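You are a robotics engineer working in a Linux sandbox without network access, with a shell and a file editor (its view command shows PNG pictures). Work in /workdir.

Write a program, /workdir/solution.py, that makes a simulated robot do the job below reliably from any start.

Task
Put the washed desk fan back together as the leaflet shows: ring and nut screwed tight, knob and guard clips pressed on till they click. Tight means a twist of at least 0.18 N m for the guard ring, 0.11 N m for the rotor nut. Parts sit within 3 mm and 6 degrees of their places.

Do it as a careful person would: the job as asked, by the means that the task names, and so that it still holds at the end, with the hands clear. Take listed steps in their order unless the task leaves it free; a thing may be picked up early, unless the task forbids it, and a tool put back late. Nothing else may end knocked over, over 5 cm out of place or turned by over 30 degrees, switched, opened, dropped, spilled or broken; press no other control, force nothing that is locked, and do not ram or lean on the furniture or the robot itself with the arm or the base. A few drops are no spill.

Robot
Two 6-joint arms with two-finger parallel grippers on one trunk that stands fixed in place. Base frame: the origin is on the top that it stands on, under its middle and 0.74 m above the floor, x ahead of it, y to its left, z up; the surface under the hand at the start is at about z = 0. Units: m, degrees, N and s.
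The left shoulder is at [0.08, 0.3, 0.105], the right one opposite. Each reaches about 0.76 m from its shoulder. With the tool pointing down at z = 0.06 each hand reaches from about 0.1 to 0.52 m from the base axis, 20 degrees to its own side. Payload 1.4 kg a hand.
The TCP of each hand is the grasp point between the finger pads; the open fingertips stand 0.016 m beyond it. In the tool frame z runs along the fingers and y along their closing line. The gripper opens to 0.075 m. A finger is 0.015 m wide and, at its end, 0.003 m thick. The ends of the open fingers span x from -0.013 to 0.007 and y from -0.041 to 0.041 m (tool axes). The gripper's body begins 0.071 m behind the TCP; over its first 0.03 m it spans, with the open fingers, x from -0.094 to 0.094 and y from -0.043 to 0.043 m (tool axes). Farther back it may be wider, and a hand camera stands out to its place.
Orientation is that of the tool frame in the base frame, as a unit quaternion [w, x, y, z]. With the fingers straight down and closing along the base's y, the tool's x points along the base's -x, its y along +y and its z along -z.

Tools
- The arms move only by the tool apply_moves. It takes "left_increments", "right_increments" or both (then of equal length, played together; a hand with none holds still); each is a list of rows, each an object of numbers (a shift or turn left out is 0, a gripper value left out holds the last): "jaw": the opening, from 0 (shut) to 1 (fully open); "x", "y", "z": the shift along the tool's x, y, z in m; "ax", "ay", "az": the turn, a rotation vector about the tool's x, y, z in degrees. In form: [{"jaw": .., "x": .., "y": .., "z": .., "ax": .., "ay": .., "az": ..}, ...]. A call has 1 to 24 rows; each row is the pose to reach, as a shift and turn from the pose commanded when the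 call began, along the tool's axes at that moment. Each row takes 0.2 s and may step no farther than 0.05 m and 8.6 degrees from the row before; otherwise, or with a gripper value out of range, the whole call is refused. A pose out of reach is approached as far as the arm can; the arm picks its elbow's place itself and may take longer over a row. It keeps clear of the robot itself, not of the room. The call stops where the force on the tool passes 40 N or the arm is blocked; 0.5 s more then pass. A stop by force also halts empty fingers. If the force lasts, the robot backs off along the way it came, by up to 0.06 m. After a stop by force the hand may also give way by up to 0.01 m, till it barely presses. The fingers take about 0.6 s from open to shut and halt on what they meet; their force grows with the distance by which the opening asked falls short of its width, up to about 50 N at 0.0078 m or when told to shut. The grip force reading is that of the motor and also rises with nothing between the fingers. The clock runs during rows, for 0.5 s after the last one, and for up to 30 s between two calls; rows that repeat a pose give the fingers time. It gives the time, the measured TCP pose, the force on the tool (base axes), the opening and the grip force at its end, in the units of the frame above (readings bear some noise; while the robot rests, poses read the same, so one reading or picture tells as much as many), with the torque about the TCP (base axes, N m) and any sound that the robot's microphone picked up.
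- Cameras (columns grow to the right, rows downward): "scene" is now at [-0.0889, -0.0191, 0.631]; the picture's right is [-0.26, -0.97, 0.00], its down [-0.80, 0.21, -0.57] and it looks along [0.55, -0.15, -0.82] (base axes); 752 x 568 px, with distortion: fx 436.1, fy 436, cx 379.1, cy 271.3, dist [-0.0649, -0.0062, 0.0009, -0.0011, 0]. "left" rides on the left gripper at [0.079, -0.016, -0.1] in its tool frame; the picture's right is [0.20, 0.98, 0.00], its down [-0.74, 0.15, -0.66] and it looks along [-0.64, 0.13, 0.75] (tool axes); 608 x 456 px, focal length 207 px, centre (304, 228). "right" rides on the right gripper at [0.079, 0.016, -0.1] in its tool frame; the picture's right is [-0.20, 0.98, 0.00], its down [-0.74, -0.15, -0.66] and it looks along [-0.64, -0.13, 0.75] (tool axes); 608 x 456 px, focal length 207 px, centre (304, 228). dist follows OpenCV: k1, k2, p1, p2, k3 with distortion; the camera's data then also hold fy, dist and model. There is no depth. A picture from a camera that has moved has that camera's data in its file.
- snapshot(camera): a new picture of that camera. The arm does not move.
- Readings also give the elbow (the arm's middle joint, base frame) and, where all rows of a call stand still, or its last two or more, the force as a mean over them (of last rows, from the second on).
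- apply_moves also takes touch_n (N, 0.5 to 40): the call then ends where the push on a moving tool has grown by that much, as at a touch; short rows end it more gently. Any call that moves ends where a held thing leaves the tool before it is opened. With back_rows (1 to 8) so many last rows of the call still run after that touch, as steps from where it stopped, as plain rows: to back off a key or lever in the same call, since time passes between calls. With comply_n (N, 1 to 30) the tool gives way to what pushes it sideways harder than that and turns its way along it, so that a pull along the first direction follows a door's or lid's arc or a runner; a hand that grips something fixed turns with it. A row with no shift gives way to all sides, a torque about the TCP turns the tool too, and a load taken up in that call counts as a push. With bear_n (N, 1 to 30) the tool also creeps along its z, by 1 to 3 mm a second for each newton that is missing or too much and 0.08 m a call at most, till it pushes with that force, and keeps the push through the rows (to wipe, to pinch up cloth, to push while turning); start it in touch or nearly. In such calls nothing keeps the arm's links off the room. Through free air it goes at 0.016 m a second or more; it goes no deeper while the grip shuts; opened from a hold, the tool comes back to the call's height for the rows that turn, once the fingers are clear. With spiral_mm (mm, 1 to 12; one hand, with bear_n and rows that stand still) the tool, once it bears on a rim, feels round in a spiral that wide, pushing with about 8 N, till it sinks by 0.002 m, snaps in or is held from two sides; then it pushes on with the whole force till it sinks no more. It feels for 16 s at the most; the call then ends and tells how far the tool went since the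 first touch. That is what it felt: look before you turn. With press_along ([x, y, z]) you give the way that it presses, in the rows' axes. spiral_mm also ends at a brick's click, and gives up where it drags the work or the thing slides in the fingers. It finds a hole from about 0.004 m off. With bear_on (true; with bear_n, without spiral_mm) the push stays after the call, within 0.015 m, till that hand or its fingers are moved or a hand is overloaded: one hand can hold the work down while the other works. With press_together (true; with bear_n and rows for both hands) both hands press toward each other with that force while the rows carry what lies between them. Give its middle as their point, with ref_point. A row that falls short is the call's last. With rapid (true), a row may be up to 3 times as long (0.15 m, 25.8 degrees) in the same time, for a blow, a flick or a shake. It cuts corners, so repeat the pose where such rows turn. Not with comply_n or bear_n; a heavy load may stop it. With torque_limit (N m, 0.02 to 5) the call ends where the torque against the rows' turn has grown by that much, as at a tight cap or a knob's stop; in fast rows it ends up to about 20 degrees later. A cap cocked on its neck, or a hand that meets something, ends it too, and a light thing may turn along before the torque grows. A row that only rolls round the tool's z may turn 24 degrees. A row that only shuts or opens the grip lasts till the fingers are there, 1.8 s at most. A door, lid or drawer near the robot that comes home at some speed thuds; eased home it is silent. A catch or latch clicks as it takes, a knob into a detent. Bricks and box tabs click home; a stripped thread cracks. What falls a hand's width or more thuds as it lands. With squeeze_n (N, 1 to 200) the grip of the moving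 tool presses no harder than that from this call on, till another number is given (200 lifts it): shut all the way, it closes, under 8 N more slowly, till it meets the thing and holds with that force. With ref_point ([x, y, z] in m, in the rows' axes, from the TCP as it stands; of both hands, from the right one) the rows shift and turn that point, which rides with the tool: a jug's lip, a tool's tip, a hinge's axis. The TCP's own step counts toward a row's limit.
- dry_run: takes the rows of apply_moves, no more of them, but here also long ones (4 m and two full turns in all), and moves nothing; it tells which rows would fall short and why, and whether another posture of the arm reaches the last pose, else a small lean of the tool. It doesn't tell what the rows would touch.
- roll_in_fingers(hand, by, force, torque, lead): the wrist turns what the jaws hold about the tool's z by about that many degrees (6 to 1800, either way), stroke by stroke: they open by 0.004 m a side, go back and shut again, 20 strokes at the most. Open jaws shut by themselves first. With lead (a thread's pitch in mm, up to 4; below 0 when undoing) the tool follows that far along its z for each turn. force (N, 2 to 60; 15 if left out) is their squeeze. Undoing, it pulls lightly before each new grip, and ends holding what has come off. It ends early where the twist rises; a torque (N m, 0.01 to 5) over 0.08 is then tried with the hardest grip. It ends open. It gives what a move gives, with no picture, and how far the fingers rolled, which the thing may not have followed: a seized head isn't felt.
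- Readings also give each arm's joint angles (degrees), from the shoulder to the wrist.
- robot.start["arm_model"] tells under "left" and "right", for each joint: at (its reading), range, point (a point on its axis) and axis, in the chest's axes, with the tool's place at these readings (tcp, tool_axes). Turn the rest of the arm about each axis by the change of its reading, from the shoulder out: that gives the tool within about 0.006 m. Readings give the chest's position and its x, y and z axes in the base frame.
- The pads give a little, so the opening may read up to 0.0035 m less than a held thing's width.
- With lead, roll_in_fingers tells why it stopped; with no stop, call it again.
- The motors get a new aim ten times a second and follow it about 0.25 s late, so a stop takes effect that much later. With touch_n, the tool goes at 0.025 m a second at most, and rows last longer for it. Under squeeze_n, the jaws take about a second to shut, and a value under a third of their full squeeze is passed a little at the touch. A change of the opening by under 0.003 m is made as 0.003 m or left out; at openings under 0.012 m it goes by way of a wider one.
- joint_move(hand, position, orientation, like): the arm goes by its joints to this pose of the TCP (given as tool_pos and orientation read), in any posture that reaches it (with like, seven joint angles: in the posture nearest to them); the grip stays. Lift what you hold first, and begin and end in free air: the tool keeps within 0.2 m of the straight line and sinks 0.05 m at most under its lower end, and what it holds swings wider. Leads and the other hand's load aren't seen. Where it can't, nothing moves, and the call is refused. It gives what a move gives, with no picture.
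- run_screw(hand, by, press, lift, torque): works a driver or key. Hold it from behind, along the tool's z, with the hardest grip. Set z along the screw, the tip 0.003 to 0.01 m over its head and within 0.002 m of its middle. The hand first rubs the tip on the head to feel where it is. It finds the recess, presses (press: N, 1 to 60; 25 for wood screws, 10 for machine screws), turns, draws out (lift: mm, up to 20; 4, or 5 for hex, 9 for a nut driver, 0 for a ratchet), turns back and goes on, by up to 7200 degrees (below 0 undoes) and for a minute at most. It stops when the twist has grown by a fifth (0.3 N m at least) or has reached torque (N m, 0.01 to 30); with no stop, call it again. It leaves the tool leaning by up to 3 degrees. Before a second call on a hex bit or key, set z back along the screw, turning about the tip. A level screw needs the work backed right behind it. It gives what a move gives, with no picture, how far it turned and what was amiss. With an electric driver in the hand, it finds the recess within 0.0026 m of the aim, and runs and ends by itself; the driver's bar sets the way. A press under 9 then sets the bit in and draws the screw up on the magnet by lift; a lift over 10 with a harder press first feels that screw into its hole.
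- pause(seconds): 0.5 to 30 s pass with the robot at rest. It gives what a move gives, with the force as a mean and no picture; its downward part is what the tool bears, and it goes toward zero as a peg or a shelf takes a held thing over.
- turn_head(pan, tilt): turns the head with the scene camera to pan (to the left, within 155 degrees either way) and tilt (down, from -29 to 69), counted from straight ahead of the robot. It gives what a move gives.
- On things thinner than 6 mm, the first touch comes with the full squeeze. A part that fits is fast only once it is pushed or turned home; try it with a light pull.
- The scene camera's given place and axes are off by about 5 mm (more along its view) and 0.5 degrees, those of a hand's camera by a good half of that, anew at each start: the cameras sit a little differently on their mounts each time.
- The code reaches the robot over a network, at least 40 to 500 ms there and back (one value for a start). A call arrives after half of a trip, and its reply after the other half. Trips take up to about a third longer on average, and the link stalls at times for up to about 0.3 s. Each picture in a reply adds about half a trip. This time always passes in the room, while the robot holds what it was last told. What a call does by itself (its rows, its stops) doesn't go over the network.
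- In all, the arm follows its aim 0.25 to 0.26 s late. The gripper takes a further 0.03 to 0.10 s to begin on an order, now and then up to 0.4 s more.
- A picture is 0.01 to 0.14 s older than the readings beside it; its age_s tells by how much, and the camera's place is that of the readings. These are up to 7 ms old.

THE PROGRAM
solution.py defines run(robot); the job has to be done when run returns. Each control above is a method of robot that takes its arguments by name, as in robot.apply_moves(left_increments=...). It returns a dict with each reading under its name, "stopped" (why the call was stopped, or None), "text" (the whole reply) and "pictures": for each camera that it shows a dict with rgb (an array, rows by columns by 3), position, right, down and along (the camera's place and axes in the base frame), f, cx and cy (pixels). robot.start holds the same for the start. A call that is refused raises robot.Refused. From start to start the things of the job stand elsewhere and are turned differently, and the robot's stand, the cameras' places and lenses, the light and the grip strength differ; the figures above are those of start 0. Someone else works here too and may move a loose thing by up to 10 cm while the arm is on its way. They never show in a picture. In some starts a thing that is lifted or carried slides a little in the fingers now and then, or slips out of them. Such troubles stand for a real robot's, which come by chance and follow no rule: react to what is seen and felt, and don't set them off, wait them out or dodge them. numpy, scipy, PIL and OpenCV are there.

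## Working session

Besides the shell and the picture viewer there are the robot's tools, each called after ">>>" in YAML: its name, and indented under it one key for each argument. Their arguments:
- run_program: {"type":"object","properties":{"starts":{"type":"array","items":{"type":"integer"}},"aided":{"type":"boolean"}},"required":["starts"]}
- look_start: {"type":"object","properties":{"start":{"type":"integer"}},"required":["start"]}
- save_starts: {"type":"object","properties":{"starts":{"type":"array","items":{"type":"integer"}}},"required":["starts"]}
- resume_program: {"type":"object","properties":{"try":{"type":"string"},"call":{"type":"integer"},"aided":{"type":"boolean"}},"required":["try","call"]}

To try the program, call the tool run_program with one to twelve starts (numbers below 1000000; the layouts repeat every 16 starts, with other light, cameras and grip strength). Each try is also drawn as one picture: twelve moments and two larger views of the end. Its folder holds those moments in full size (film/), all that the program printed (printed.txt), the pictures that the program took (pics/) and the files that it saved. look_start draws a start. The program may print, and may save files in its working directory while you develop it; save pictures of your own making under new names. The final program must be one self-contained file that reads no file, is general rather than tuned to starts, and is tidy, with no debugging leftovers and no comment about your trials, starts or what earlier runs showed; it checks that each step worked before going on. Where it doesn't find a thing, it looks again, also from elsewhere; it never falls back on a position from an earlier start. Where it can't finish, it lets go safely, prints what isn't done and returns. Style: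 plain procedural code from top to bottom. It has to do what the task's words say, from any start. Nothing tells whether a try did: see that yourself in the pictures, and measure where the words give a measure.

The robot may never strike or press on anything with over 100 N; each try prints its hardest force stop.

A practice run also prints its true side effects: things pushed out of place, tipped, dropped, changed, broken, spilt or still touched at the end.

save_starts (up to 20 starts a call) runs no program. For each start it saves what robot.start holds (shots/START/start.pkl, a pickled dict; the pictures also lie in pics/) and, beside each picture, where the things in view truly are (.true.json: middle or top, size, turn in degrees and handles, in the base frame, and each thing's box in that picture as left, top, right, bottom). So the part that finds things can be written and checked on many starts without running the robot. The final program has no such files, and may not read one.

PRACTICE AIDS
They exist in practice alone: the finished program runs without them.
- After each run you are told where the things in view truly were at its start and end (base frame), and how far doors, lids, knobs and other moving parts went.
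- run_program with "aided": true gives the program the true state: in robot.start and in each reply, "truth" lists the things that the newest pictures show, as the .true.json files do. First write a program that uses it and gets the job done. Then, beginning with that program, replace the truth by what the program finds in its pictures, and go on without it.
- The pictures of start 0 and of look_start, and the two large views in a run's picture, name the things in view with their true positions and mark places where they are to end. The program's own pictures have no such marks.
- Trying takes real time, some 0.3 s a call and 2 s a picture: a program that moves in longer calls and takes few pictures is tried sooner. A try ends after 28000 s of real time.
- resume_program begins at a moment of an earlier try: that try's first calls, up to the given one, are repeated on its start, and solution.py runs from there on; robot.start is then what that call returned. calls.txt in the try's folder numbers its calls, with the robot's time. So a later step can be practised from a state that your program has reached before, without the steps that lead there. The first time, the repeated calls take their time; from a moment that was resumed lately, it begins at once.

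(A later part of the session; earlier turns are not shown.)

```bash
cd /workdir && wc -l src/*.py && cat src/a_geometry.py src/b_motion.py
```

```text
   238 src/a_geometry.py
   180 src/b_motion.py
   188 src/c_cameras.py
   150 src/d_shapes.py
   219 src/e_fitting.py
   176 src/f_planning.py
   233 src/g_survey.py
   421 src/h_handling.py
   349 src/i_assembly.py
   105 src/j_main.py
  2259 total
"""Puts the washed desk fan back together in the order of its leaflet."""
import math

import cv2
import numpy as np
from scipy import ndimage, sparse
from scipy.linalg import block_diag
from scipy.sparse.csgraph import connected_components
from scipy.spatial import ConvexHull
from scipy.spatial.transform import Rotation

HANDS = ('left', 'right')
UP = np.array([0., 0., 1.])
MM = 0.001
DEG = math.pi / 180
FULL_GAP = 0.075
NOW = {}    # the robot, its newest readings and what it has heard
ARM = {}    # per hand: joint model, calibration, command, load
WORLD = []  # the fan's body and its loose parts, where they were last seen
FITTED = []  # the parts that are on the body
FLOOR = dict(heaps=np.zeros((0, 4)), rims=np.zeros((0, 4)), back=0.5, side=dict(left=0.49, right=0.49))    # the table
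STAND = dict(pose=np.eye(4), head=np.eye(4))    # the robot's stand on the table; the head camera's mount


# ---------------------------------------------------------------- geometry
# A pose is a 4 x 4 matrix. Angles are in radians unless a name says otherwise.

def skew(v):
    return np.array([[0, -v[2], v[1]], [v[2], 0, -v[0]], [-v[1], v[0], 0]], float)


def rot(v):
    angle = math.sqrt(v[0] * v[0] + v[1] * v[1] + v[2] * v[2])
    k = skew(v)
    if angle < 1e-9:
        return np.eye(3) + k
    return np.eye(3) + math.sin(angle) / angle * k + (1 - math.cos(angle)) / angle ** 2 * k @ k


def rotvec(r):
    v = np.array([r[2, 1] - r[1, 2], r[0, 2] - r[2, 0], r[1, 0] - r[0, 1]]) / 2
    sin, cos = math.sqrt(v @ v), (r[0, 0] + r[1, 1] + r[2, 2] - 1) / 2
    if cos < -0.95:
        return Rotation.from_matrix(r).as_rotvec()
    return v if sin < 1e-9 else v * math.atan2(sin, cos) / sin


def pose(position=(0, 0, 0), rotation=None):
    t = np.eye(4)
    t[:3, 3] = position
    if rotation is not None:
        t[:3, :3] = rotation
    return t


def upright(position, yaw=0.):
    return pose(position, rot(UP * yaw))


def inv(t):
    return pose(-t[:3, :3].T @ t[:3, 3], t[:3, :3].T)


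def apply(t, points):
    return np.asarray(points, float) @ t[:3, :3].T + t[:3, 3]


def nudged(t, step):
    """The pose shifted by step[:3] and turned about its own origin by step[3:]."""
    return pose(t[:3, 3] + step[:3], rot(step[3:]) @ t[:3, :3])


def raised(t, height):
    return pose(t[:3, 3] + UP * height, t[:3, :3])


def gap(a, b):
    """The step that takes pose a to pose b."""
    return np.concatenate([b[:3, 3] - a[:3, 3], rotvec(b[:3, :3] @ a[:3, :3].T)])


def norm(v):
    return float(np.linalg.norm(v))


def wrap(angle, period=2 * math.pi):
    return (angle + period / 2) % period - period / 2


def yaw_of(t):
    return math.atan2(t[1, 0] - t[0, 1], t[0, 0] + t[1, 1])


def lean_of(t):
    return math.acos(max(-1., min(1., t[2, 2])))


def orthonormal(columns):
    u, _, vt = np.linalg.svd(np.array(columns, float).T)
    return u @ vt


def hand_axes(heading, tilt):
    """Tool axes with a level closing line, the fingers leaning from straight down toward the heading."""
    return rot(UP * heading) @ rot([0, -tilt, 0]) @ np.diag([-1., 1., -1.])


def heading_of(tool):
    return math.atan2(-tool[0, 1], tool[1, 1])


def tilt_of(tool):
    return math.atan2(-tool[2, 0], -tool[2, 2])


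# -------------------------------------------------------------- kinematics
# The joint readings come from the motors. The links stand off them by an offset that is
# calibrated at each start, and bend a little under load.

JOINTS = [0, 1, 3, 4, 5, 6]
BEND = np.array([0.04, 0.04, 0.07, 0.12, 0.6, 0.3]) * DEG    # per N m
PLAY = np.array([0.1, 0., 0., 0.03, 0.06, 0.03]) * DEG
KEEP_OFF = np.array([[95, 122] + 6 * [72], [132, 82] + 6 * [74]]) * MM    # palm and camera, from foot, shoulder and upper arm


def set_up_arm(hand, start):
    model = start['arm_model'][hand]
    chest = np.array(start['chest position'])
    axes = np.array(model['axis'])[JOINTS]
    arm = ARM[hand] = dict(
        at=np.radians(model['at'])[JOINTS], range=np.radians(model['range'])[JOINTS],
        point=np.array(model['point'])[JOINTS] + chest, axis=axes / np.linalg.norm(axes, axis=1)[:, None],
        tool=pose(model['tcp'] + chest, orthonormal(model['tool_axes'])),
        offset=np.zeros(6), shift=np.zeros(3), mount=np.eye(4), slack=np.zeros(6), load=None, barred=[],
        sag=np.array([0., -0.15, 0.1, -0.1, 0., 0.]) * DEG, drag=np.array([0.22, 0.5, 0.27, 0.33, 0.32, 0.27]) * DEG)
    arm['k'] = np.array([skew(a) for a in arm['axis']])
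    arm['kk'] = arm['k'] @ arm['k']
    arm['camera'] = inv(arm['tool']) @ given_pose(start['pictures'][hand])
    arm['aim'] = arm['q'] = arm['at'].copy()


def given_pose(picture):
    return pose(picture['position'], orthonormal([picture['right'], picture['down'], picture['along']]))


def chain(hand, q):
    """Tool pose, joint points and joint axes for these link angles."""
    arm = ARM[hand]
    d = (q - arm['at'])[:, None, None]
    turns = np.eye(3) + np.sin(d) * arm['k'] + (1 - np.cos(d)) * arm['kk']
    r, t = np.eye(3), np.zeros(3)
    points, axes = np.empty((6, 3)), np.empty((6, 3))
    for i in range(6):
        points[i], axes[i] = r @ arm['point'][i] + t, r @ arm['axis'][i]
        r = r @ turns[i]
        t = points[i] - r @ arm['point'][i]
    return pose(t, r) @ arm['tool'], points, axes


def levers(point, points, axes):
    """Jacobian of a frame at this point."""
    d, a = (point - points).T, axes.T
    return np.array([a[1] * d[2] - a[2] * d[1], a[2] * d[0] - a[0] * d[2], a[0] * d[1] - a[1] * d[0], *a])


def jacobian(hand, q):
    tool, points, axes = chain(hand, q)
    return levers(tool[:3, 3], points, axes)


def weight_torques(tool, points, axes):
    centres = np.array([points[0], (points[1] + points[2]) / 2, (points[2] + points[3]) / 2, points[4], points[5],
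                        apply(tool, [-0.035, 0, -0.095])])
    weights = 9.8 * np.array([0, 1.2, 0.9, 0.45, 0.4, 0.6])
    beyond = np.cumsum((weights[:, None] * centres)[::-1], 0)[::-1] - np.cumsum(weights[::-1])[::-1, None] * points
    return axes[:, 1] * beyond[:, 0] - axes[:, 0] * beyond[:, 1]


def link_angles(hand, q, slack=0.):
    return q + ARM[hand]['offset'] + BEND * weight_torques(*chain(hand, q)) + slack


def footing(hand):
    return STAND['pose'] @ pose(ARM[hand]['shift'])


def true_tool(hand, q, slack=0.):
    return footing(hand) @ chain(hand, link_angles(hand, q, slack))[0]


def solve_chain(hand, target, q):
    for _ in range(25):
        tool, points, axes = chain(hand, q)
        error = gap(tool, target)
        if np.abs(error).max() < 2e-5:
            return q
        j = levers(tool[:3, 3], points, axes)
        step = np.linalg.solve(j.T @ j + 1e-5 * np.eye(6), j.T @ error)
        q = q + step * min(1., 0.5 / np.abs(step).max())
    return None


def motor_angles(hand, target, near=None):
    """Motor angles that truly bring the tool to this pose, or None."""
    arm = ARM[hand]
    target = inv(footing(hand)) @ target
    if near is None:
        near = np.array([bearing(hand, target[:3, 3]) * arm['axis'][0, 2], 0.35, 1.4, 1., math.pi / 2, 0.])
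    links = solve_chain(hand, target, near)
    if links is None:
        return None
    return 2 * (links - arm['offset']) + arm['offset'] - link_angles(hand, links - arm['offset'])


def margin(hand, q):
    """How far the joints are from their ends and from postures that the robot refused, the wrist from the first axis,
    and the palm and the camera from their own arm. A millimetre counts as 0.7 degrees."""
    if q is None:
        return -1.
    arm, (tool, points, _) = ARM[hand], chain(hand, q)
    wrist, *bulges = apply(tool, [(-0.044, 0, -0.17), (-0.018, 0, -0.072), (0.075, 0, -0.117)])
    own = np.vstack([points[0] * [1, 1, 0.4], np.linspace(points[1], points[2], 7)])
    apart = np.linalg.norm(np.array(bulges)[:, None] - own, axis=2) - KEEP_OFF
    return float(min((q - arm['range'][:, 0]).min(), (arm['range'][:, 1] - q).min(), q[2] - 18 * DEG,
                     12 * min(apart.min(), reach(hand, wrist) - 0.06), *[norm(q - bad) - 6 * DEG for bad in arm['barred']]))


def bearing(hand, point):
    d = np.asarray(point)[:2] - ARM[hand]['point'][0, :2]
    return math.atan2(d[1], d[0])


def reach(hand, point):
    return norm(np.asarray(point)[:2] - ARM[hand]['point'][0, :2])


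def around(hand, angle, radius, height):
    return np.append(ARM[hand]['point'][0, :2] + radius * np.array([math.cos(angle), math.sin(angle)]), height)


# ------------------------------------------------------------------ motion
# Each joint is a spring with friction. Aims are set beyond the wanted angles by what the
# friction takes, and by what is needed for a push.

STIFF = np.array([80., 80., 80., 10., 10., 10.])    # N m per radian
SCATTER = 0.16 * DEG                                # how exactly a joint can be put


def need(condition, trouble):
    if not condition:
        raise RuntimeError(trouble)


def call(name, **arguments):
    reply = getattr(NOW['robot'], name)(**arguments)
    if 'left_tool_pos' in reply:
        take_readings(reply)
    NOW['heard'] += reply['text'].partition('heard:')[2].partition('\n')[0]
    return reply


def take_readings(reply):
    NOW['reply'] = reply
    for hand in HANDS:
        arm = ARM[hand]
        w, x, y, z = reply[hand + '_orientation']
        read = pose(reply[hand + '_tool_pos'], Rotation.from_quat([x, y, z, w]).as_matrix())
        q = np.radians(reply[hand + '_joint angles'])[JOINTS]
        tool, points, axes = chain(hand, q)
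        weight = np.array([1 / 1e-4] * 3 + [1 / 8e-4] * 3)
        j = levers(tool[:3, 3], points, axes) * weight[:, None]
        q = q + np.linalg.solve(j.T @ j + np.eye(6) / 6e-4 ** 2, j.T @ (gap(tool, read) * weight))
        moved = np.abs(q - arm['q']) > 0.08 * DEG
        arm['slack'] = np.clip(arm['slack'] - (q - arm['q']) * moved, -PLAY, PLAY)
        arm['q'] = q


def tool_now(hand):
    return true_tool(hand, ARM[hand]['q'], ARM[hand]['slack'])


def rows_for(hand, aims, jaw):
    start = chain(hand, ARM[hand]['aim'])[0]
    rows = []
    for q in aims:
        t = inv(start) @ chain(hand, q)[0]
        values = np.concatenate([t[:3, 3], np.degrees(rotvec(t[:3, :3]))])
        rows.append(dict(zip(('x', 'y', 'z', 'ax', 'ay', 'az'), map(float, values))))
        if jaw is not None:
            rows[-1]['jaw'] = float(min(1., max(0., jaw)))
    return rows


def play(hand, aims, jaw=None, **options):
    """Sends a hand through these joint aims. Tells whether it ran without a stop. From a posture that the robot
    refuses, it goes some way back."""
    arm = ARM[hand]
    path = [arm['aim']]
    for q in aims:
        step = gap(chain(hand, path[-1])[0], chain(hand, q)[0])
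        path += list(np.linspace(path[-1], q, 2 + int(max(norm(step[:3]) / 0.046, norm(step[3:]) / (7.9 * DEG))))[1:])
    for first in range(1, len(path), 24):
        piece = path[first:first + 24]
        reply = call('apply_moves', **{hand + '_increments': rows_for(hand, piece, jaw)}, **options)
        if reply['stopped']:
            arm['aim'] = arm['q']
            return False
        if 'out of reach' in reply['text']:
            last = np.linalg.norm(np.array(path) - arm['q'], axis=1).argmin()
            arm['barred'] += path[last + 1:last + 2]
            arm['aim'] = arm['q']
            call('joint_move', hand=hand, position=reply[hand + '_tool_pos'], orientation=reply[hand + '_orientation'],
                 like=reply[hand + '_joint angles'])
            if last:
                play(hand, path[max(0, last - 4):last][::-1])
            return False
        arm['aim'] = piece[-1]
    return True


def drive(hand, path, pushes=None, learn=False, **options):
    """Takes the motors through these angles. Pushes: a force and a torque at the TCP for each of them."""
    arm = ARM[hand]
    aims, held, way = [], arm['q'], np.zeros(6)
    for k, q in enumerate(path):
        moving = np.abs(q - held) > 0.06 * DEG
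        way, held = np.where(moving, np.sign(q - held), way), np.where(moving, q, held)
        aims.append(q + arm['sag'] + way * arm['drag'])
        if pushes is not None:
            aims[-1] += jacobian(hand, q).T @ pushes[k] / STIFF
    done = play(hand, aims, **options)
    if done and learn:
        miss = np.clip(path[-1] - arm['q'], -0.6 * DEG, 0.6 * DEG) * np.abs(way)
        arm['sag'] = arm['sag'] + 0.45 * miss
        arm['drag'] = np.clip(arm['drag'] + 0.15 * miss * way, 0.1 * DEG, 1.2 * DEG)
    return done


def paced(hand, corners, stride):
    """Motor angles along these corners, a row's length apart, that start and end gently."""
    fine = np.vstack([np.linspace(a, b, 5)[1:] for a, b in zip(corners, corners[1:])])
    fine = np.vstack([corners[0], fine])
    tools = [chain(hand, q)[0] for q in fine]
    steps = [gap(a, b) for a, b in zip(tools, tools[1:])]
    way = np.cumsum([0] + [max(norm(s[:3]) / stride, norm(s[3:]) / min(6.5 * DEG, 5 * stride), 1e-6) for s in steps])
    last = min(1., way[-1])
    main = np.linspace(0, way[-1] - 0.6 * last, math.ceil(way[-1] - 0.6 * last) + 1)
    stops = np.concatenate([[0.35 * main[1]], main[1:], way[-1] - last * np.array([0.3, 0.12, 0.035, 0])])
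    return list(np.array([np.interp(stops, way, angles) for angles in fine.T]).T)


def line(hand, target):
    """Motor angles along the straight line to this pose, or None."""
    corners = [ARM[hand]['q']]
    start = true_tool(hand, corners[0])
    step = gap(start, target)
    count = math.ceil(max(norm(step[:3]) / 0.015, norm(step[3:]) / (10 * DEG), 1))
    for k in range(1, count + 1):
        corners.append(motor_angles(hand, nudged(start, step * k / count), corners[-1]))
        if margin(hand, corners[-1]) < min(0.7 * DEG, margin(hand, corners[0])):
            return None
    return corners


def glide(hand, target, stride=0.012, learn=True):
    corners = line(hand, target)
    return corners is not None and drive(hand, paced(hand, corners, stride), learn=learn)


def dip_way(hand, point):
    """How this point of the tool moves for each metre that the shoulder alone lowers it, and the angles for that."""
    tool, points, axes = chain(hand, link_angles(hand, ARM[hand]['q']))
    lever = footing(hand)[:3, :3] @ levers(apply(tool, point), points, axes)[:3, 1]
    return lever / -lever[2], np.eye(6)[1] / -lever[2]


def dip(hand, point, depth):
    """Lowers or lifts the hand by the shoulder alone: the other joints stick, so the path is exact."""
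    q, step = ARM[hand]['q'], depth * dip_way(hand, point)[1]
    return drive(hand, [q + step * f for f in np.linspace(0, 1, 3 + int(abs(depth) / 0.002))[1:]] + [q + step])


def settle(hand, target, point, across=0.5 * MM, up=1.2 * MM, turn=1. * DEG, hover=0., tries=7):
    """Brings this point of the tool to its place in the target pose, moving only the joints that help.

    With hover it ends that much higher, from where a dip leads to the place."""
    weight = np.diag(1 / np.array([across, across, up, turn, turn, turn]))
    if hover:
        way, angles = dip_way(hand, point)
        weight[:2, 2] = way[:2] / across
        target = nudged(target, -hover * jacobian(hand, ARM[hand]['q']) @ angles)
    for attempt in range(tries + 1):
        q = ARM[hand]['q']
        error = weight @ gap(tool_now(hand) @ pose(point), target @ pose(point))
        if max(norm(error[:2]), abs(error[2]), norm(error[3:])) < 1 or attempt == tries:
            return norm(error[:2]) < 2
        tool, points, axes = chain(hand, link_angles(hand, q))
        j = weight @ levers(apply(tool, point), points, axes)
        choices = []
        for subset in range(1, 64):
            used = j * [(subset >> i) & 1 for i in range(6)]
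            step = np.linalg.solve(used.T @ used + np.eye(6) / (20 * DEG) ** 2, used.T @ error)
            choices.append((norm(error - used @ step) ** 2 + norm(used * SCATTER) ** 2, subset, step))
        step = min(choices)[2]
        step = np.where(np.abs(step) > 1e-9, np.sign(step) * np.maximum(np.abs(step), 0.07 * DEG), 0)
        wanted = np.clip(q + step, *(ARM[hand]['range'] + [0.5 * DEG, -0.5 * DEG]).T)
        if not drive(hand, [q + (wanted - q) * f for f in (0.5, 0.85, 1)], learn=True):
            return False


def set_jaw(hand, opening):
    """Opens or shuts the fingers; returns the gap between them."""
    play(hand, [ARM[hand]['aim']] * 2, opening / FULL_GAP)
    return finger_gap(hand)


def finger_gap(hand):
    return NOW['reply'][hand + '_finger_gap']
```

```bash
cd /workdir && cat src/c_cameras.py src/d_shapes.py
```

```text
# ----------------------------------------------------------------- cameras

def make_view(name, picture):
    view = dict(name=name, rgb=picture['rgb'], given=given_pose(picture), clock=NOW['reply']['clock'],
                f=np.array([picture['f'], picture.get('fy', picture['f'])]),
                centre=np.array([picture['cx'], picture['cy']]), dist=np.array(picture.get('dist', np.zeros(5))),
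                arms={h: (ARM[h]['q'].copy(), ARM[h]['slack'].copy(), NOW['reply'][h + '_finger_gap']) for h in HANDS})
    view['pose'] = modelled_pose(view)
    return view


def look(name):
    return make_view(name, call('snapshot', camera=name)['pictures'][name])


def modelled_pose(view):
    """Where the camera truly was, by the calibration."""
    name = view['name']
    if name == 'scene':
        return STAND['pose'] @ view['given'] @ STAND['head']
    q, slack, _ = view['arms'][name]
    return true_tool(name, q, slack) @ ARM[name]['camera'] @ ARM[name]['mount']


def to_pixels(view, local):
    """Pixels of points given in the camera's frame."""
    xy = local[..., :2] / np.maximum(local[..., 2:], 1e-3)
    if view['name'] == 'scene':
        k1, k2, p1, p2, k3 = view['dist']
        x, y = xy[..., 0], xy[..., 1]
        r2 = np.minimum(x * x + y * y, 2.)
        scale = 1 + r2 * (k1 + r2 * (k2 + r2 * k3))
        xy = np.stack([x * scale + 2 * p1 * x * y + p2 * (r2 + 2 * x * x),
                       y * scale + p1 * (r2 + 2 * y * y) + 2 * p2 * x * y], -1)
    return xy * view['f'] + view['centre'] - 0.5


def project(view, points):
    return to_pixels(view, apply(inv(view['pose']), points))


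def sample(image, pixels):
    pixels = np.asarray(pixels, np.float32)
    return cv2.remap(image, pixels[..., 0], pixels[..., 1], cv2.INTER_LINEAR, borderMode=cv2.BORDER_REPLICATE)


def inside(view, pixels, border=2):
    height, width = view['rgb'].shape[:2]
    return np.all((pixels > border) & (pixels < np.array([width, height]) - 1 - border), -1)


# ------------------------------------------------------------- calibration
# Marks on the room, seen from several postures, give the joint offsets and the camera mounts.

def find_marks(view):
    """Finds features in the picture as turned to face straight ahead, where they look alike from all postures."""
    facing = orthonormal([[0, -1, 0], [-0.34, 0, -0.94], [0.94, 0, -0.34]])
    focal, centre = (420., [500, 60]) if view['name'] == 'scene' else (300., [560, 330])
    turn = view['pose'][:3, :3].T @ facing
    grid = np.stack([*np.meshgrid(np.arange(1120.), np.arange(800.)), np.ones((800, 1120))], -1)
    grid[..., :2] = (grid[..., :2] - centre) / focal
    local = grid @ turn.T
    pixels = to_pixels(view, local).astype(np.float32)
    grey = cv2.cvtColor(view['rgb'], cv2.COLOR_RGB2GRAY)
    free = np.ones_like(grey)
    if view['name'] != 'scene':
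        free[175:] = cv2.erode(np.uint8(cv2.blur(grey, (7, 7)) > 0.5 * np.median(grey)), np.ones((13, 13)))[175:]
        free[275:, 125:485] = 0
    mask = np.uint8(inside(view, pixels, 4) & (local[..., 2] > 0.3 * np.linalg.norm(local, axis=-1))) * sample(free, pixels)
    turned = cv2.remap(grey, pixels[..., 0], pixels[..., 1], cv2.INTER_CUBIC)
    sift = cv2.SIFT_create(1500, contrastThreshold=0.025, enable_precise_upscale=True)
    points, view['looks'] = sift.detectAndCompute(turned, mask)
    local = np.array([[(k.pt[0] - centre[0]) / focal, (k.pt[1] - centre[1]) / focal, 1] for k in points]).reshape(-1, 3) @ turn.T
    view['marks'] = local[:, :2] / local[:, 2:]
    view['matches'] = {}


def match_marks(a, b):
    if min(len(a['marks']), len(b['marks'])) < 20:
        return np.zeros((0, 2), int)
    pairs = np.array([(m.queryIdx, m.trainIdx) for m, n in cv2.BFMatcher().knnMatch(a['looks'], b['looks'], k=2)
                      if m.distance < 0.72 * n.distance], int).reshape(-1, 2)
    if len(pairs) < 15:
        return pairs[:0]
    _, fits = cv2.findEssentialMat(a['marks'][pairs[:, 0]], b['marks'][pairs[:, 1]], np.eye(3), cv2.RANSAC, 0.999, 0.005)
    return pairs[fits.ravel() > 0] if fits is not None and fits.sum() >= 15 else pairs[:0]


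def mark_tracks(views):
    """For each sighting of a mark that three or more views share: the view, the mark and where it was seen."""
    first = np.cumsum([0] + [len(v['marks']) for v in views])
    links = []
    for i, a in enumerate(views):
        nearest = sorted(range(i), key=lambda k: norm(gap(a['pose'], views[k]['pose']) * ([1] * 3 + [0.1] * 3)))
        for k in nearest[:6] + nearest[6::3]:
            if k not in a['matches']:
                a['matches'][k] = match_marks(a, views[k])
        links += [pairs + [first[i], first[k]] for k, pairs in a['matches'].items()]
    links = np.vstack(links)
    _, mark = connected_components(sparse.coo_matrix((np.ones(len(links)), links.T), (first[-1],) * 2), directed=False)
    seer = np.repeat(np.arange(len(views)), np.diff(first))
    count = np.bincount(mark)
    keep = ((count >= 3) & (np.bincount(np.unique(np.c_[mark, seer], axis=0)[:, 0]) >= 0.85 * count))[mark]
    return seer[keep], np.unique(mark[keep], return_inverse=True)[1], np.vstack([v['marks'] for v in views])[keep]


def sum_by(index, values, count):
    picker = sparse.csr_matrix((np.ones(len(index)), (index, np.arange(len(index)))), (count, len(index)))
    return (picker @ values.reshape(len(index), -1)).reshape(count, *values.shape[1:])


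def calibration_values():
    mount = lambda t: gap(np.eye(4), t)
    return np.concatenate([np.concatenate([mount(ARM[h]['mount']), ARM[h]['offset'], ARM[h]['shift']]) for h in HANDS]
                          + [mount(STAND['head'])])


def set_calibration(values):
    for hand, v in zip(HANDS, values[:30].reshape(2, 15)):
        ARM[hand].update(mount=nudged(np.eye(4), v[:6]), offset=v[6:12], shift=v[12:])
    STAND['head'] = nudged(np.eye(4), values[30:])


def calibration_levers(view):
    """How the view's modelled pose changes with each calibration value."""
    j = np.zeros((6, 36))
    first = 30 if view['name'] == 'scene' else 15 * HANDS.index(view['name'])
    t = modelled_pose(view)
    j[:3, first:first + 3] = j[3:, first + 3:first + 6] = t[:3, :3]
    if view['name'] != 'scene':
        _, points, axes = chain(view['name'], link_angles(view['name'], view['arms'][view['name']][0]))
        j[:, first + 6:first + 12] = levers(t[:3, 3], apply(footing(view['name']), points), axes)
        j[:3, first + 12:first + 15] = np.eye(3)
    return j


def calibrate(views):
    """Bundle adjustment of marks, views and calibration. Returns how many sightings fit in each view."""
    for view in views:
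        if 'marks' not in view:
            find_marks(view)
    seer, mark, seen = mark_tracks(views)
    n_views, n_marks = len(views), mark.max() + 1
    poses = np.array([modelled_pose(v) for v in views])
    focal = np.array([v['f'][0] for v in views])[seer, None]
    d = np.einsum('nij,nj->ni', poses[seer, :3, :3], np.c_[seen, np.ones(len(seen))])
    across = np.eye(3) - d[:, :, None] * d[:, None] / (d * d).sum(1)[:, None, None]
    guess = poses[seer, :3, 3] + 0.5 * d
    marks = np.linalg.solve(sum_by(mark, across + 0.002 * np.eye(3), n_marks),
                            sum_by(mark, across @ poses[seer, :3, 3:] + 0.002 * guess[..., None], n_marks))[..., 0]
    doubt = np.array(2 * ([3 * MM] * 3 + [0.25 * DEG] * 3 + [4 * DEG] * 6 + [8 * MM, 4 * MM, 1.5 * MM])
                     + [5 * MM] * 3 + [0.5 * DEG] * 3)
    wobble = np.array([0.35 * MM] * 3 + [0.07 * DEG] * 3)
    for turn in range(22):
        arms = marks[mark] - poses[seer, :3, 3]
        local = np.einsum('nji,nj->ni', poses[seer, :3, :3], arms)
        depth = np.maximum(local[:, 2:], 0.02)
        miss = (seen - local[:, :2] / depth) * focal
        size, scale = np.linalg.norm(miss, axis=1), max(0.4, 25 * 0.7 ** turn)
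        weight = ((local[:, 2] > 0.04) * (size < max(3., 20 * scale)) / (1 + (size / scale) ** 2) / scale ** 2)[:, None, None]
        lens = np.concatenate([np.broadcast_to(np.eye(2), (len(seen), 2, 2)), (-local[:, :2] / depth)[..., None]], 2)
        by_mark = lens * (focal / depth)[..., None] @ poses[seer, :3, :3].transpose(0, 2, 1)
        by_view = np.concatenate([-by_mark, np.cross(by_mark, arms[:, None])], 2)
        mark_t, view_t = weight * by_mark.transpose(0, 2, 1), weight * by_view.transpose(0, 2, 1)
        spread = np.linalg.inv(sum_by(mark, mark_t @ by_mark, n_marks) + 30 * np.eye(3))
        pull = sum_by(mark, mark_t @ miss[..., None], n_marks)
        ties = sum_by(mark * n_views + seer, view_t @ by_mark, n_marks * n_views).reshape(n_marks, -1, 3)
        h, g = np.zeros((6 * n_views + 36,) * 2), np.zeros(6 * n_views + 36)
        h[:-36, :-36] -= np.tensordot(ties @ spread, ties, ([0, 2], [0, 2]))
        g[:-36] = sum_by(seer, view_t @ miss[..., None], n_views).ravel() - (ties @ spread @ pull).sum(0).ravel()
        for k, block in enumerate(sum_by(seer, view_t @ by_view, n_views)):
            h[6 * k:6 * k + 6, 6 * k:6 * k + 6] += block
            j = np.zeros((6, len(g)))
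            j[:, 6 * k:6 * k + 6], j[:, -36:] = np.eye(6), -calibration_levers(views[k])
            j /= wobble[:, None]
            h += j.T @ j
            g += j.T @ (gap(poses[k], modelled_pose(views[k])) / wobble)
        h[-36:, -36:] += np.diag(doubt ** -2.)
        g[-36:] -= calibration_values() / doubt ** 2
        step = np.linalg.solve(h, g)
        marks += (spread @ (pull - ties.transpose(0, 2, 1) @ step[:-36, None]))[..., 0]
        poses = np.array([nudged(t, s) for t, s in zip(poses, step[:-36].reshape(-1, 6))])
        set_calibration(calibration_values() + step[-36:])
    for view, t in zip(views, poses):
        view['pose'] = t
    return np.bincount(seer, size < 1., n_views)


# ------------------------------------------------------------------ shapes
# A shape is made of convex solids, sharp edges and wires. Its origin is the middle of its
# underside; the body's lies under the motor, with x toward the knob. Sizes are given in mm.

def circle(radius, centre=(0, 0), count=0):
    angles = np.linspace(0, 2 * math.pi, count or int(np.clip(3 * radius, 24, 128)), endpoint=False)
    return np.c_[np.cos(angles), np.sin(angles)] * radius + centre


def square(half, count=12):
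    side = np.c_[np.full(count, half), np.linspace(-half, half, count + 2)[1:-1]]
    return np.vstack([side @ rot(UP * k * math.pi / 2)[:2, :2].T for k in range(4)])


def corners(x0, x1, half, yaw=0.):
    return np.array([[x0, -half], [x1, -half], [x1, half], [x0, half]]) @ rot(UP * yaw)[:2, :2].T


def at_height(outline, z):
    return np.c_[outline, np.full(len(outline), z)] * MM


def solid(colour, points):
    planes = ConvexHull(points).equations
    return dict(colour=colour, points=points, planes=planes[np.unique(planes.round(4), axis=0, return_index=True)[1]],
                centre=points.mean(0), radius=np.linalg.norm(points - points.mean(0), axis=1).max())


def slab(colour, outline, z0, z1):
    return solid(colour, np.vstack([at_height(outline, z0), at_height(outline, z1)]))


def lathe(colour, profile, centre=(0, 0)):
    count = len(circle(max(r for r, _ in profile)))
    return solid(colour, np.vstack([at_height(circle(r, centre, count), z) for r, z in profile]))


def edge(outline, z, side=1, face=1):
    """Where a level face (up 1, down -1) meets a wall (outer 1, inner -1): points, tangents and both normals."""
    points = at_height(outline, z)
    ahead, behind = np.roll(points, -1, 0) - points, points - np.roll(points, 1, 0)
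    straight = np.abs(np.linalg.norm(ahead, axis=1) - np.linalg.norm(behind, axis=1)) < 1e-6
    along = (ahead + behind) / np.linalg.norm(ahead + behind, axis=1)[:, None]
    return np.stack([points, along, side * np.cross(along, UP), np.tile(face * UP, (len(points), 1))], 1)[straight]


def washer(outer, inner):
    """The edges of a round underside with a hole in it."""
    return [edge(circle(outer), 0, 1, -1), edge(circle(inner), 0, -1, -1)]


def hoop(radius, z):
    return edge(circle(radius), z)[:, :2]


def spokes(inner, outer, count):
    """Thirty-two wires between two (radius, height) places."""
    profile = np.linspace(inner, outer, count) * MM
    points = np.c_[profile[:, 0], np.zeros(count), profile[:, 1]]
    one = np.stack([points, np.tile((points[-1] - points[0]) / norm(points[-1] - points[0]), (count, 1))], 1)
    return np.vstack([one @ rot(UP * (k + 0.5) * math.pi / 16).T for k in range(32)])


def shape(solids, edges, posts, wires=(), folds=0):
    """Posts: x, y, radius and top of what to keep clear of. Folds: in how many turns it looks the same; 0 for any."""
    return dict(solids=solids, edges=np.vstack(edges), posts=np.array(posts, float) * MM,
                wires=np.vstack([np.zeros((0, 2, 3)), *wires]), folds=folds)


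def plain(form, within=0.):
    """The shape as a mere obstacle, but for what lies within this distance of its axis."""
    solids = [s if norm(s['centre'][:2]) < within else dict(s, colour=None) for s in form['solids']]
    return dict(form, solids=solids, edges=form['edges'][:None if within else 0])


def joined(form, part, place):
    """A shape with another one added at this place."""
    moved = lambda rows: np.concatenate([apply(place, rows[:, :1]), rows[:, 1:] @ place[:3, :3].T], 1)
    tops = apply(place, part['posts'][:, [0, 1, 3]])
    return dict(solids=form['solids'] + [solid(s['colour'], apply(place, s['points'])) for s in part['solids']],
                edges=np.vstack([form['edges'], moved(part['edges'])]), wires=form['wires'],
                posts=np.vstack([form['posts'], np.c_[tops[:, :2], part['posts'][:, 2], tops[:, 2]]]), folds=1)


def base_outline(inset):
    return np.vstack([circle(r - inset, (x, s * y), 48) for s in (1, -1) for x, y, r in ((104.3, 20, 33.5), (-33.7, 34, 36.6))])


def blade(yaw):
    face = np.array([(16, -6.6, 4.7), (34, -18.4, 4.4), (46, -22.7, 4.5), (59.3, -19.4, 4.7), (72.7, -3, 4), (71.2, 18, 10.4),
                    (62, 39, 18), (50, 43.2, 18), (40.7, 40.5, 19.4), (32, 30, 19.3), (16, 4.4, 18.2)]) * MM
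    return solid('green', np.vstack([face, face - UP * 1.5 * MM]) @ rot(UP * yaw).T)


def rim(z0, z1):
    return [slab(None, corners(85.3, 89.6, 17, k * math.pi / 8), z0 + 0.5, z1 - 0.5) for k in range(16)]


KNOB_PIN = np.array([112.5, 0.])
LUGS = [math.pi / 4 + k * math.pi / 2 for k in range(4)]
PINS = [101 * np.array([math.cos(a), math.sin(a)]) for a in LUGS]
SHAPES = {
    'body': shape(
        [solid('green', np.vstack([at_height(base_outline(i), z) for i, z in ((0, 4), (0, 16), (1.2, 18.8), (4, 20))])),
         lathe('green', [(23, 37), (33.6, 49), (36, 59), (36, 105)]),
         *[slab(None, corners(-13, 13, 5) + (0, y), 20, 82) for y in (-45, 45)],
         *[slab(None, corners(-12, 12, 12) + (0, y), 57, 82) for y in (-46, 46)],
         slab('cream', corners(-15, 15, 15), 105, 108.7), lathe('cream', [(13, 108.7), (13, 119.3), (12, 121)]),
         lathe('steel', [(6.3, 121), (6.3, 126.2)]), lathe('steel', [(3.9, 126.2), (3.9, 166.6), (2.7, 168)]),
         lathe('steel', [(3, 20), (3, 30), (1.6, 31.3)], KNOB_PIN)],
        [edge(circle(36), 105), edge(square(15), 108.7), edge(circle(6.3), 126.2)],
        [(-34, 34, 38, 20), (-34, -34, 38, 20), (20, 0, 68, 20), (60, 0, 61, 20), (104, 20, 35, 20), (104, -20, 35, 20),
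         (0, 0, 37, 105), (0, 46, 17, 82), (0, -46, 17, 82), (0, 0, 21, 109), (0, 0, 13, 121), (0, 0, 6, 168),
         (*KNOB_PIN, 3, 31)], folds=1),
    'knob': shape([lathe('cream', [(13.1, 0), (13.1, 14.1), (10.5, 16)])], [edge(circle(13.1), 14.1), *washer(13.1, 3.2)],
                  [(0, 0, 13, 16)]),
    'rear guard': shape(
        [part for a, pin in zip(LUGS, PINS) for part in
         (slab('cream', corners(89, 109, 7.8, a), 43, 48), lathe('cream', [(3, 48), (3, 60.6), (1.6, 62)], pin),
          slab(None, corners(15.7, 27.5, 27.5, a - math.pi / 4), 0.3, 3.7))] + rim(42, 48),
        [edge(square(28, 16), 4), edge(square(15.2), 4, -1), edge(square(15.2), 0, -1, -1),
         edge(circle(91), 48), edge(circle(84.5), 48, -1), edge(circle(91), 42, 1, -1), edge(circle(84.5), 42, -1, -1)],
        [(0, 0, 85, 4), *[(*p, 12, 15) for p in circle(70, count=24)], *[(*p, 5, 48) for p in circle(86.5, count=48)],
         *[(*pin, 9, 48) for pin in PINS], *[(*pin, 3, 62) for pin in PINS]],
        [spokes((42, 5.9), (77, 13.7), 6), spokes((81, 16), (84.4, 35), 4), hoop(81, 12.5)], folds=4),
    'ring': shape([lathe('orange', [(21.7, 0), (21.7, 12)])], [edge(circle(21.8), 12), edge(circle(13.1), 12, -1)],
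                  [(0, 0, 22, 12)]),
    'rotor': shape([lathe('green', [(18, 0), (18, 30)]), *[blade(k * math.pi / 2) for k in range(4)]],
                   [edge(circle(18), 30), edge(circle(4.1), 30, -1)], [(0, 0, 76, 21), (0, 0, 18, 30)], folds=4),
    'nut': shape([lathe('orange', [(14, 0), (14, 14), (12.1, 17), (7.7, 19), (3, 20)])], washer(14, 4.2), [(0, 0, 14, 20)]),
    'front guard': shape(
        [lathe('green', [(22, 33), (22, 46), (20.3, 48)]), *[lathe(None, [(8.6, 0), (8.6, 4)], pin) for pin in PINS]]
        + rim(0, 6),
        [edge(circle(22), 46), edge(circle(91), 6), edge(circle(84.5), 6, -1), edge(circle(91), 0, 1, -1),
         *[edge(circle(r, pin), 4, side) for pin in PINS for r, side in ((8.7, 1), (3.2, -1))]],
        [(0, 0, 91, 7), (0, 0, 82, 25), (0, 0, 55, 30), (0, 0, 40, 33), (0, 0, 22, 48), *[(*pin, 9, 4) for pin in PINS]],
        [spokes((32, 31.3), (77, 23.9), 7), spokes((87.5, 11), (82.8, 18), 2), hoop(80, 23.8)], folds=4),
    'clip': shape([lathe('green', [(7.1, 0), (7.1, 13.5), (5, 15)])], [edge(circle(7.1), 13.5), *washer(7.1, 3.2)],
                  [(0, 0, 7.5, 15)]),
}


def gripper_solids(opening):
    """The fingers and the palm in the tool frame, a little oversize, for what they hide."""
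    inner = [(-7, -1, 17.5), (7.5, -1, 17.5), (-46, -1, -26), (-70, -1, -60), (10.5, -1, -68)]
    outer = [(-7, 4.5, 17.5), (7.5, 4.5, 17.5), (-46, 16, -26), (-70, 22, -68), (10.5, 22, -68)]
    finger = np.array(inner + outer) * MM + [0, opening / 2, 0]
    return [solid(None, finger), solid(None, finger * [1, -1, 1]), slab(None, corners(-100, 11, 52), -105, -57)]
```

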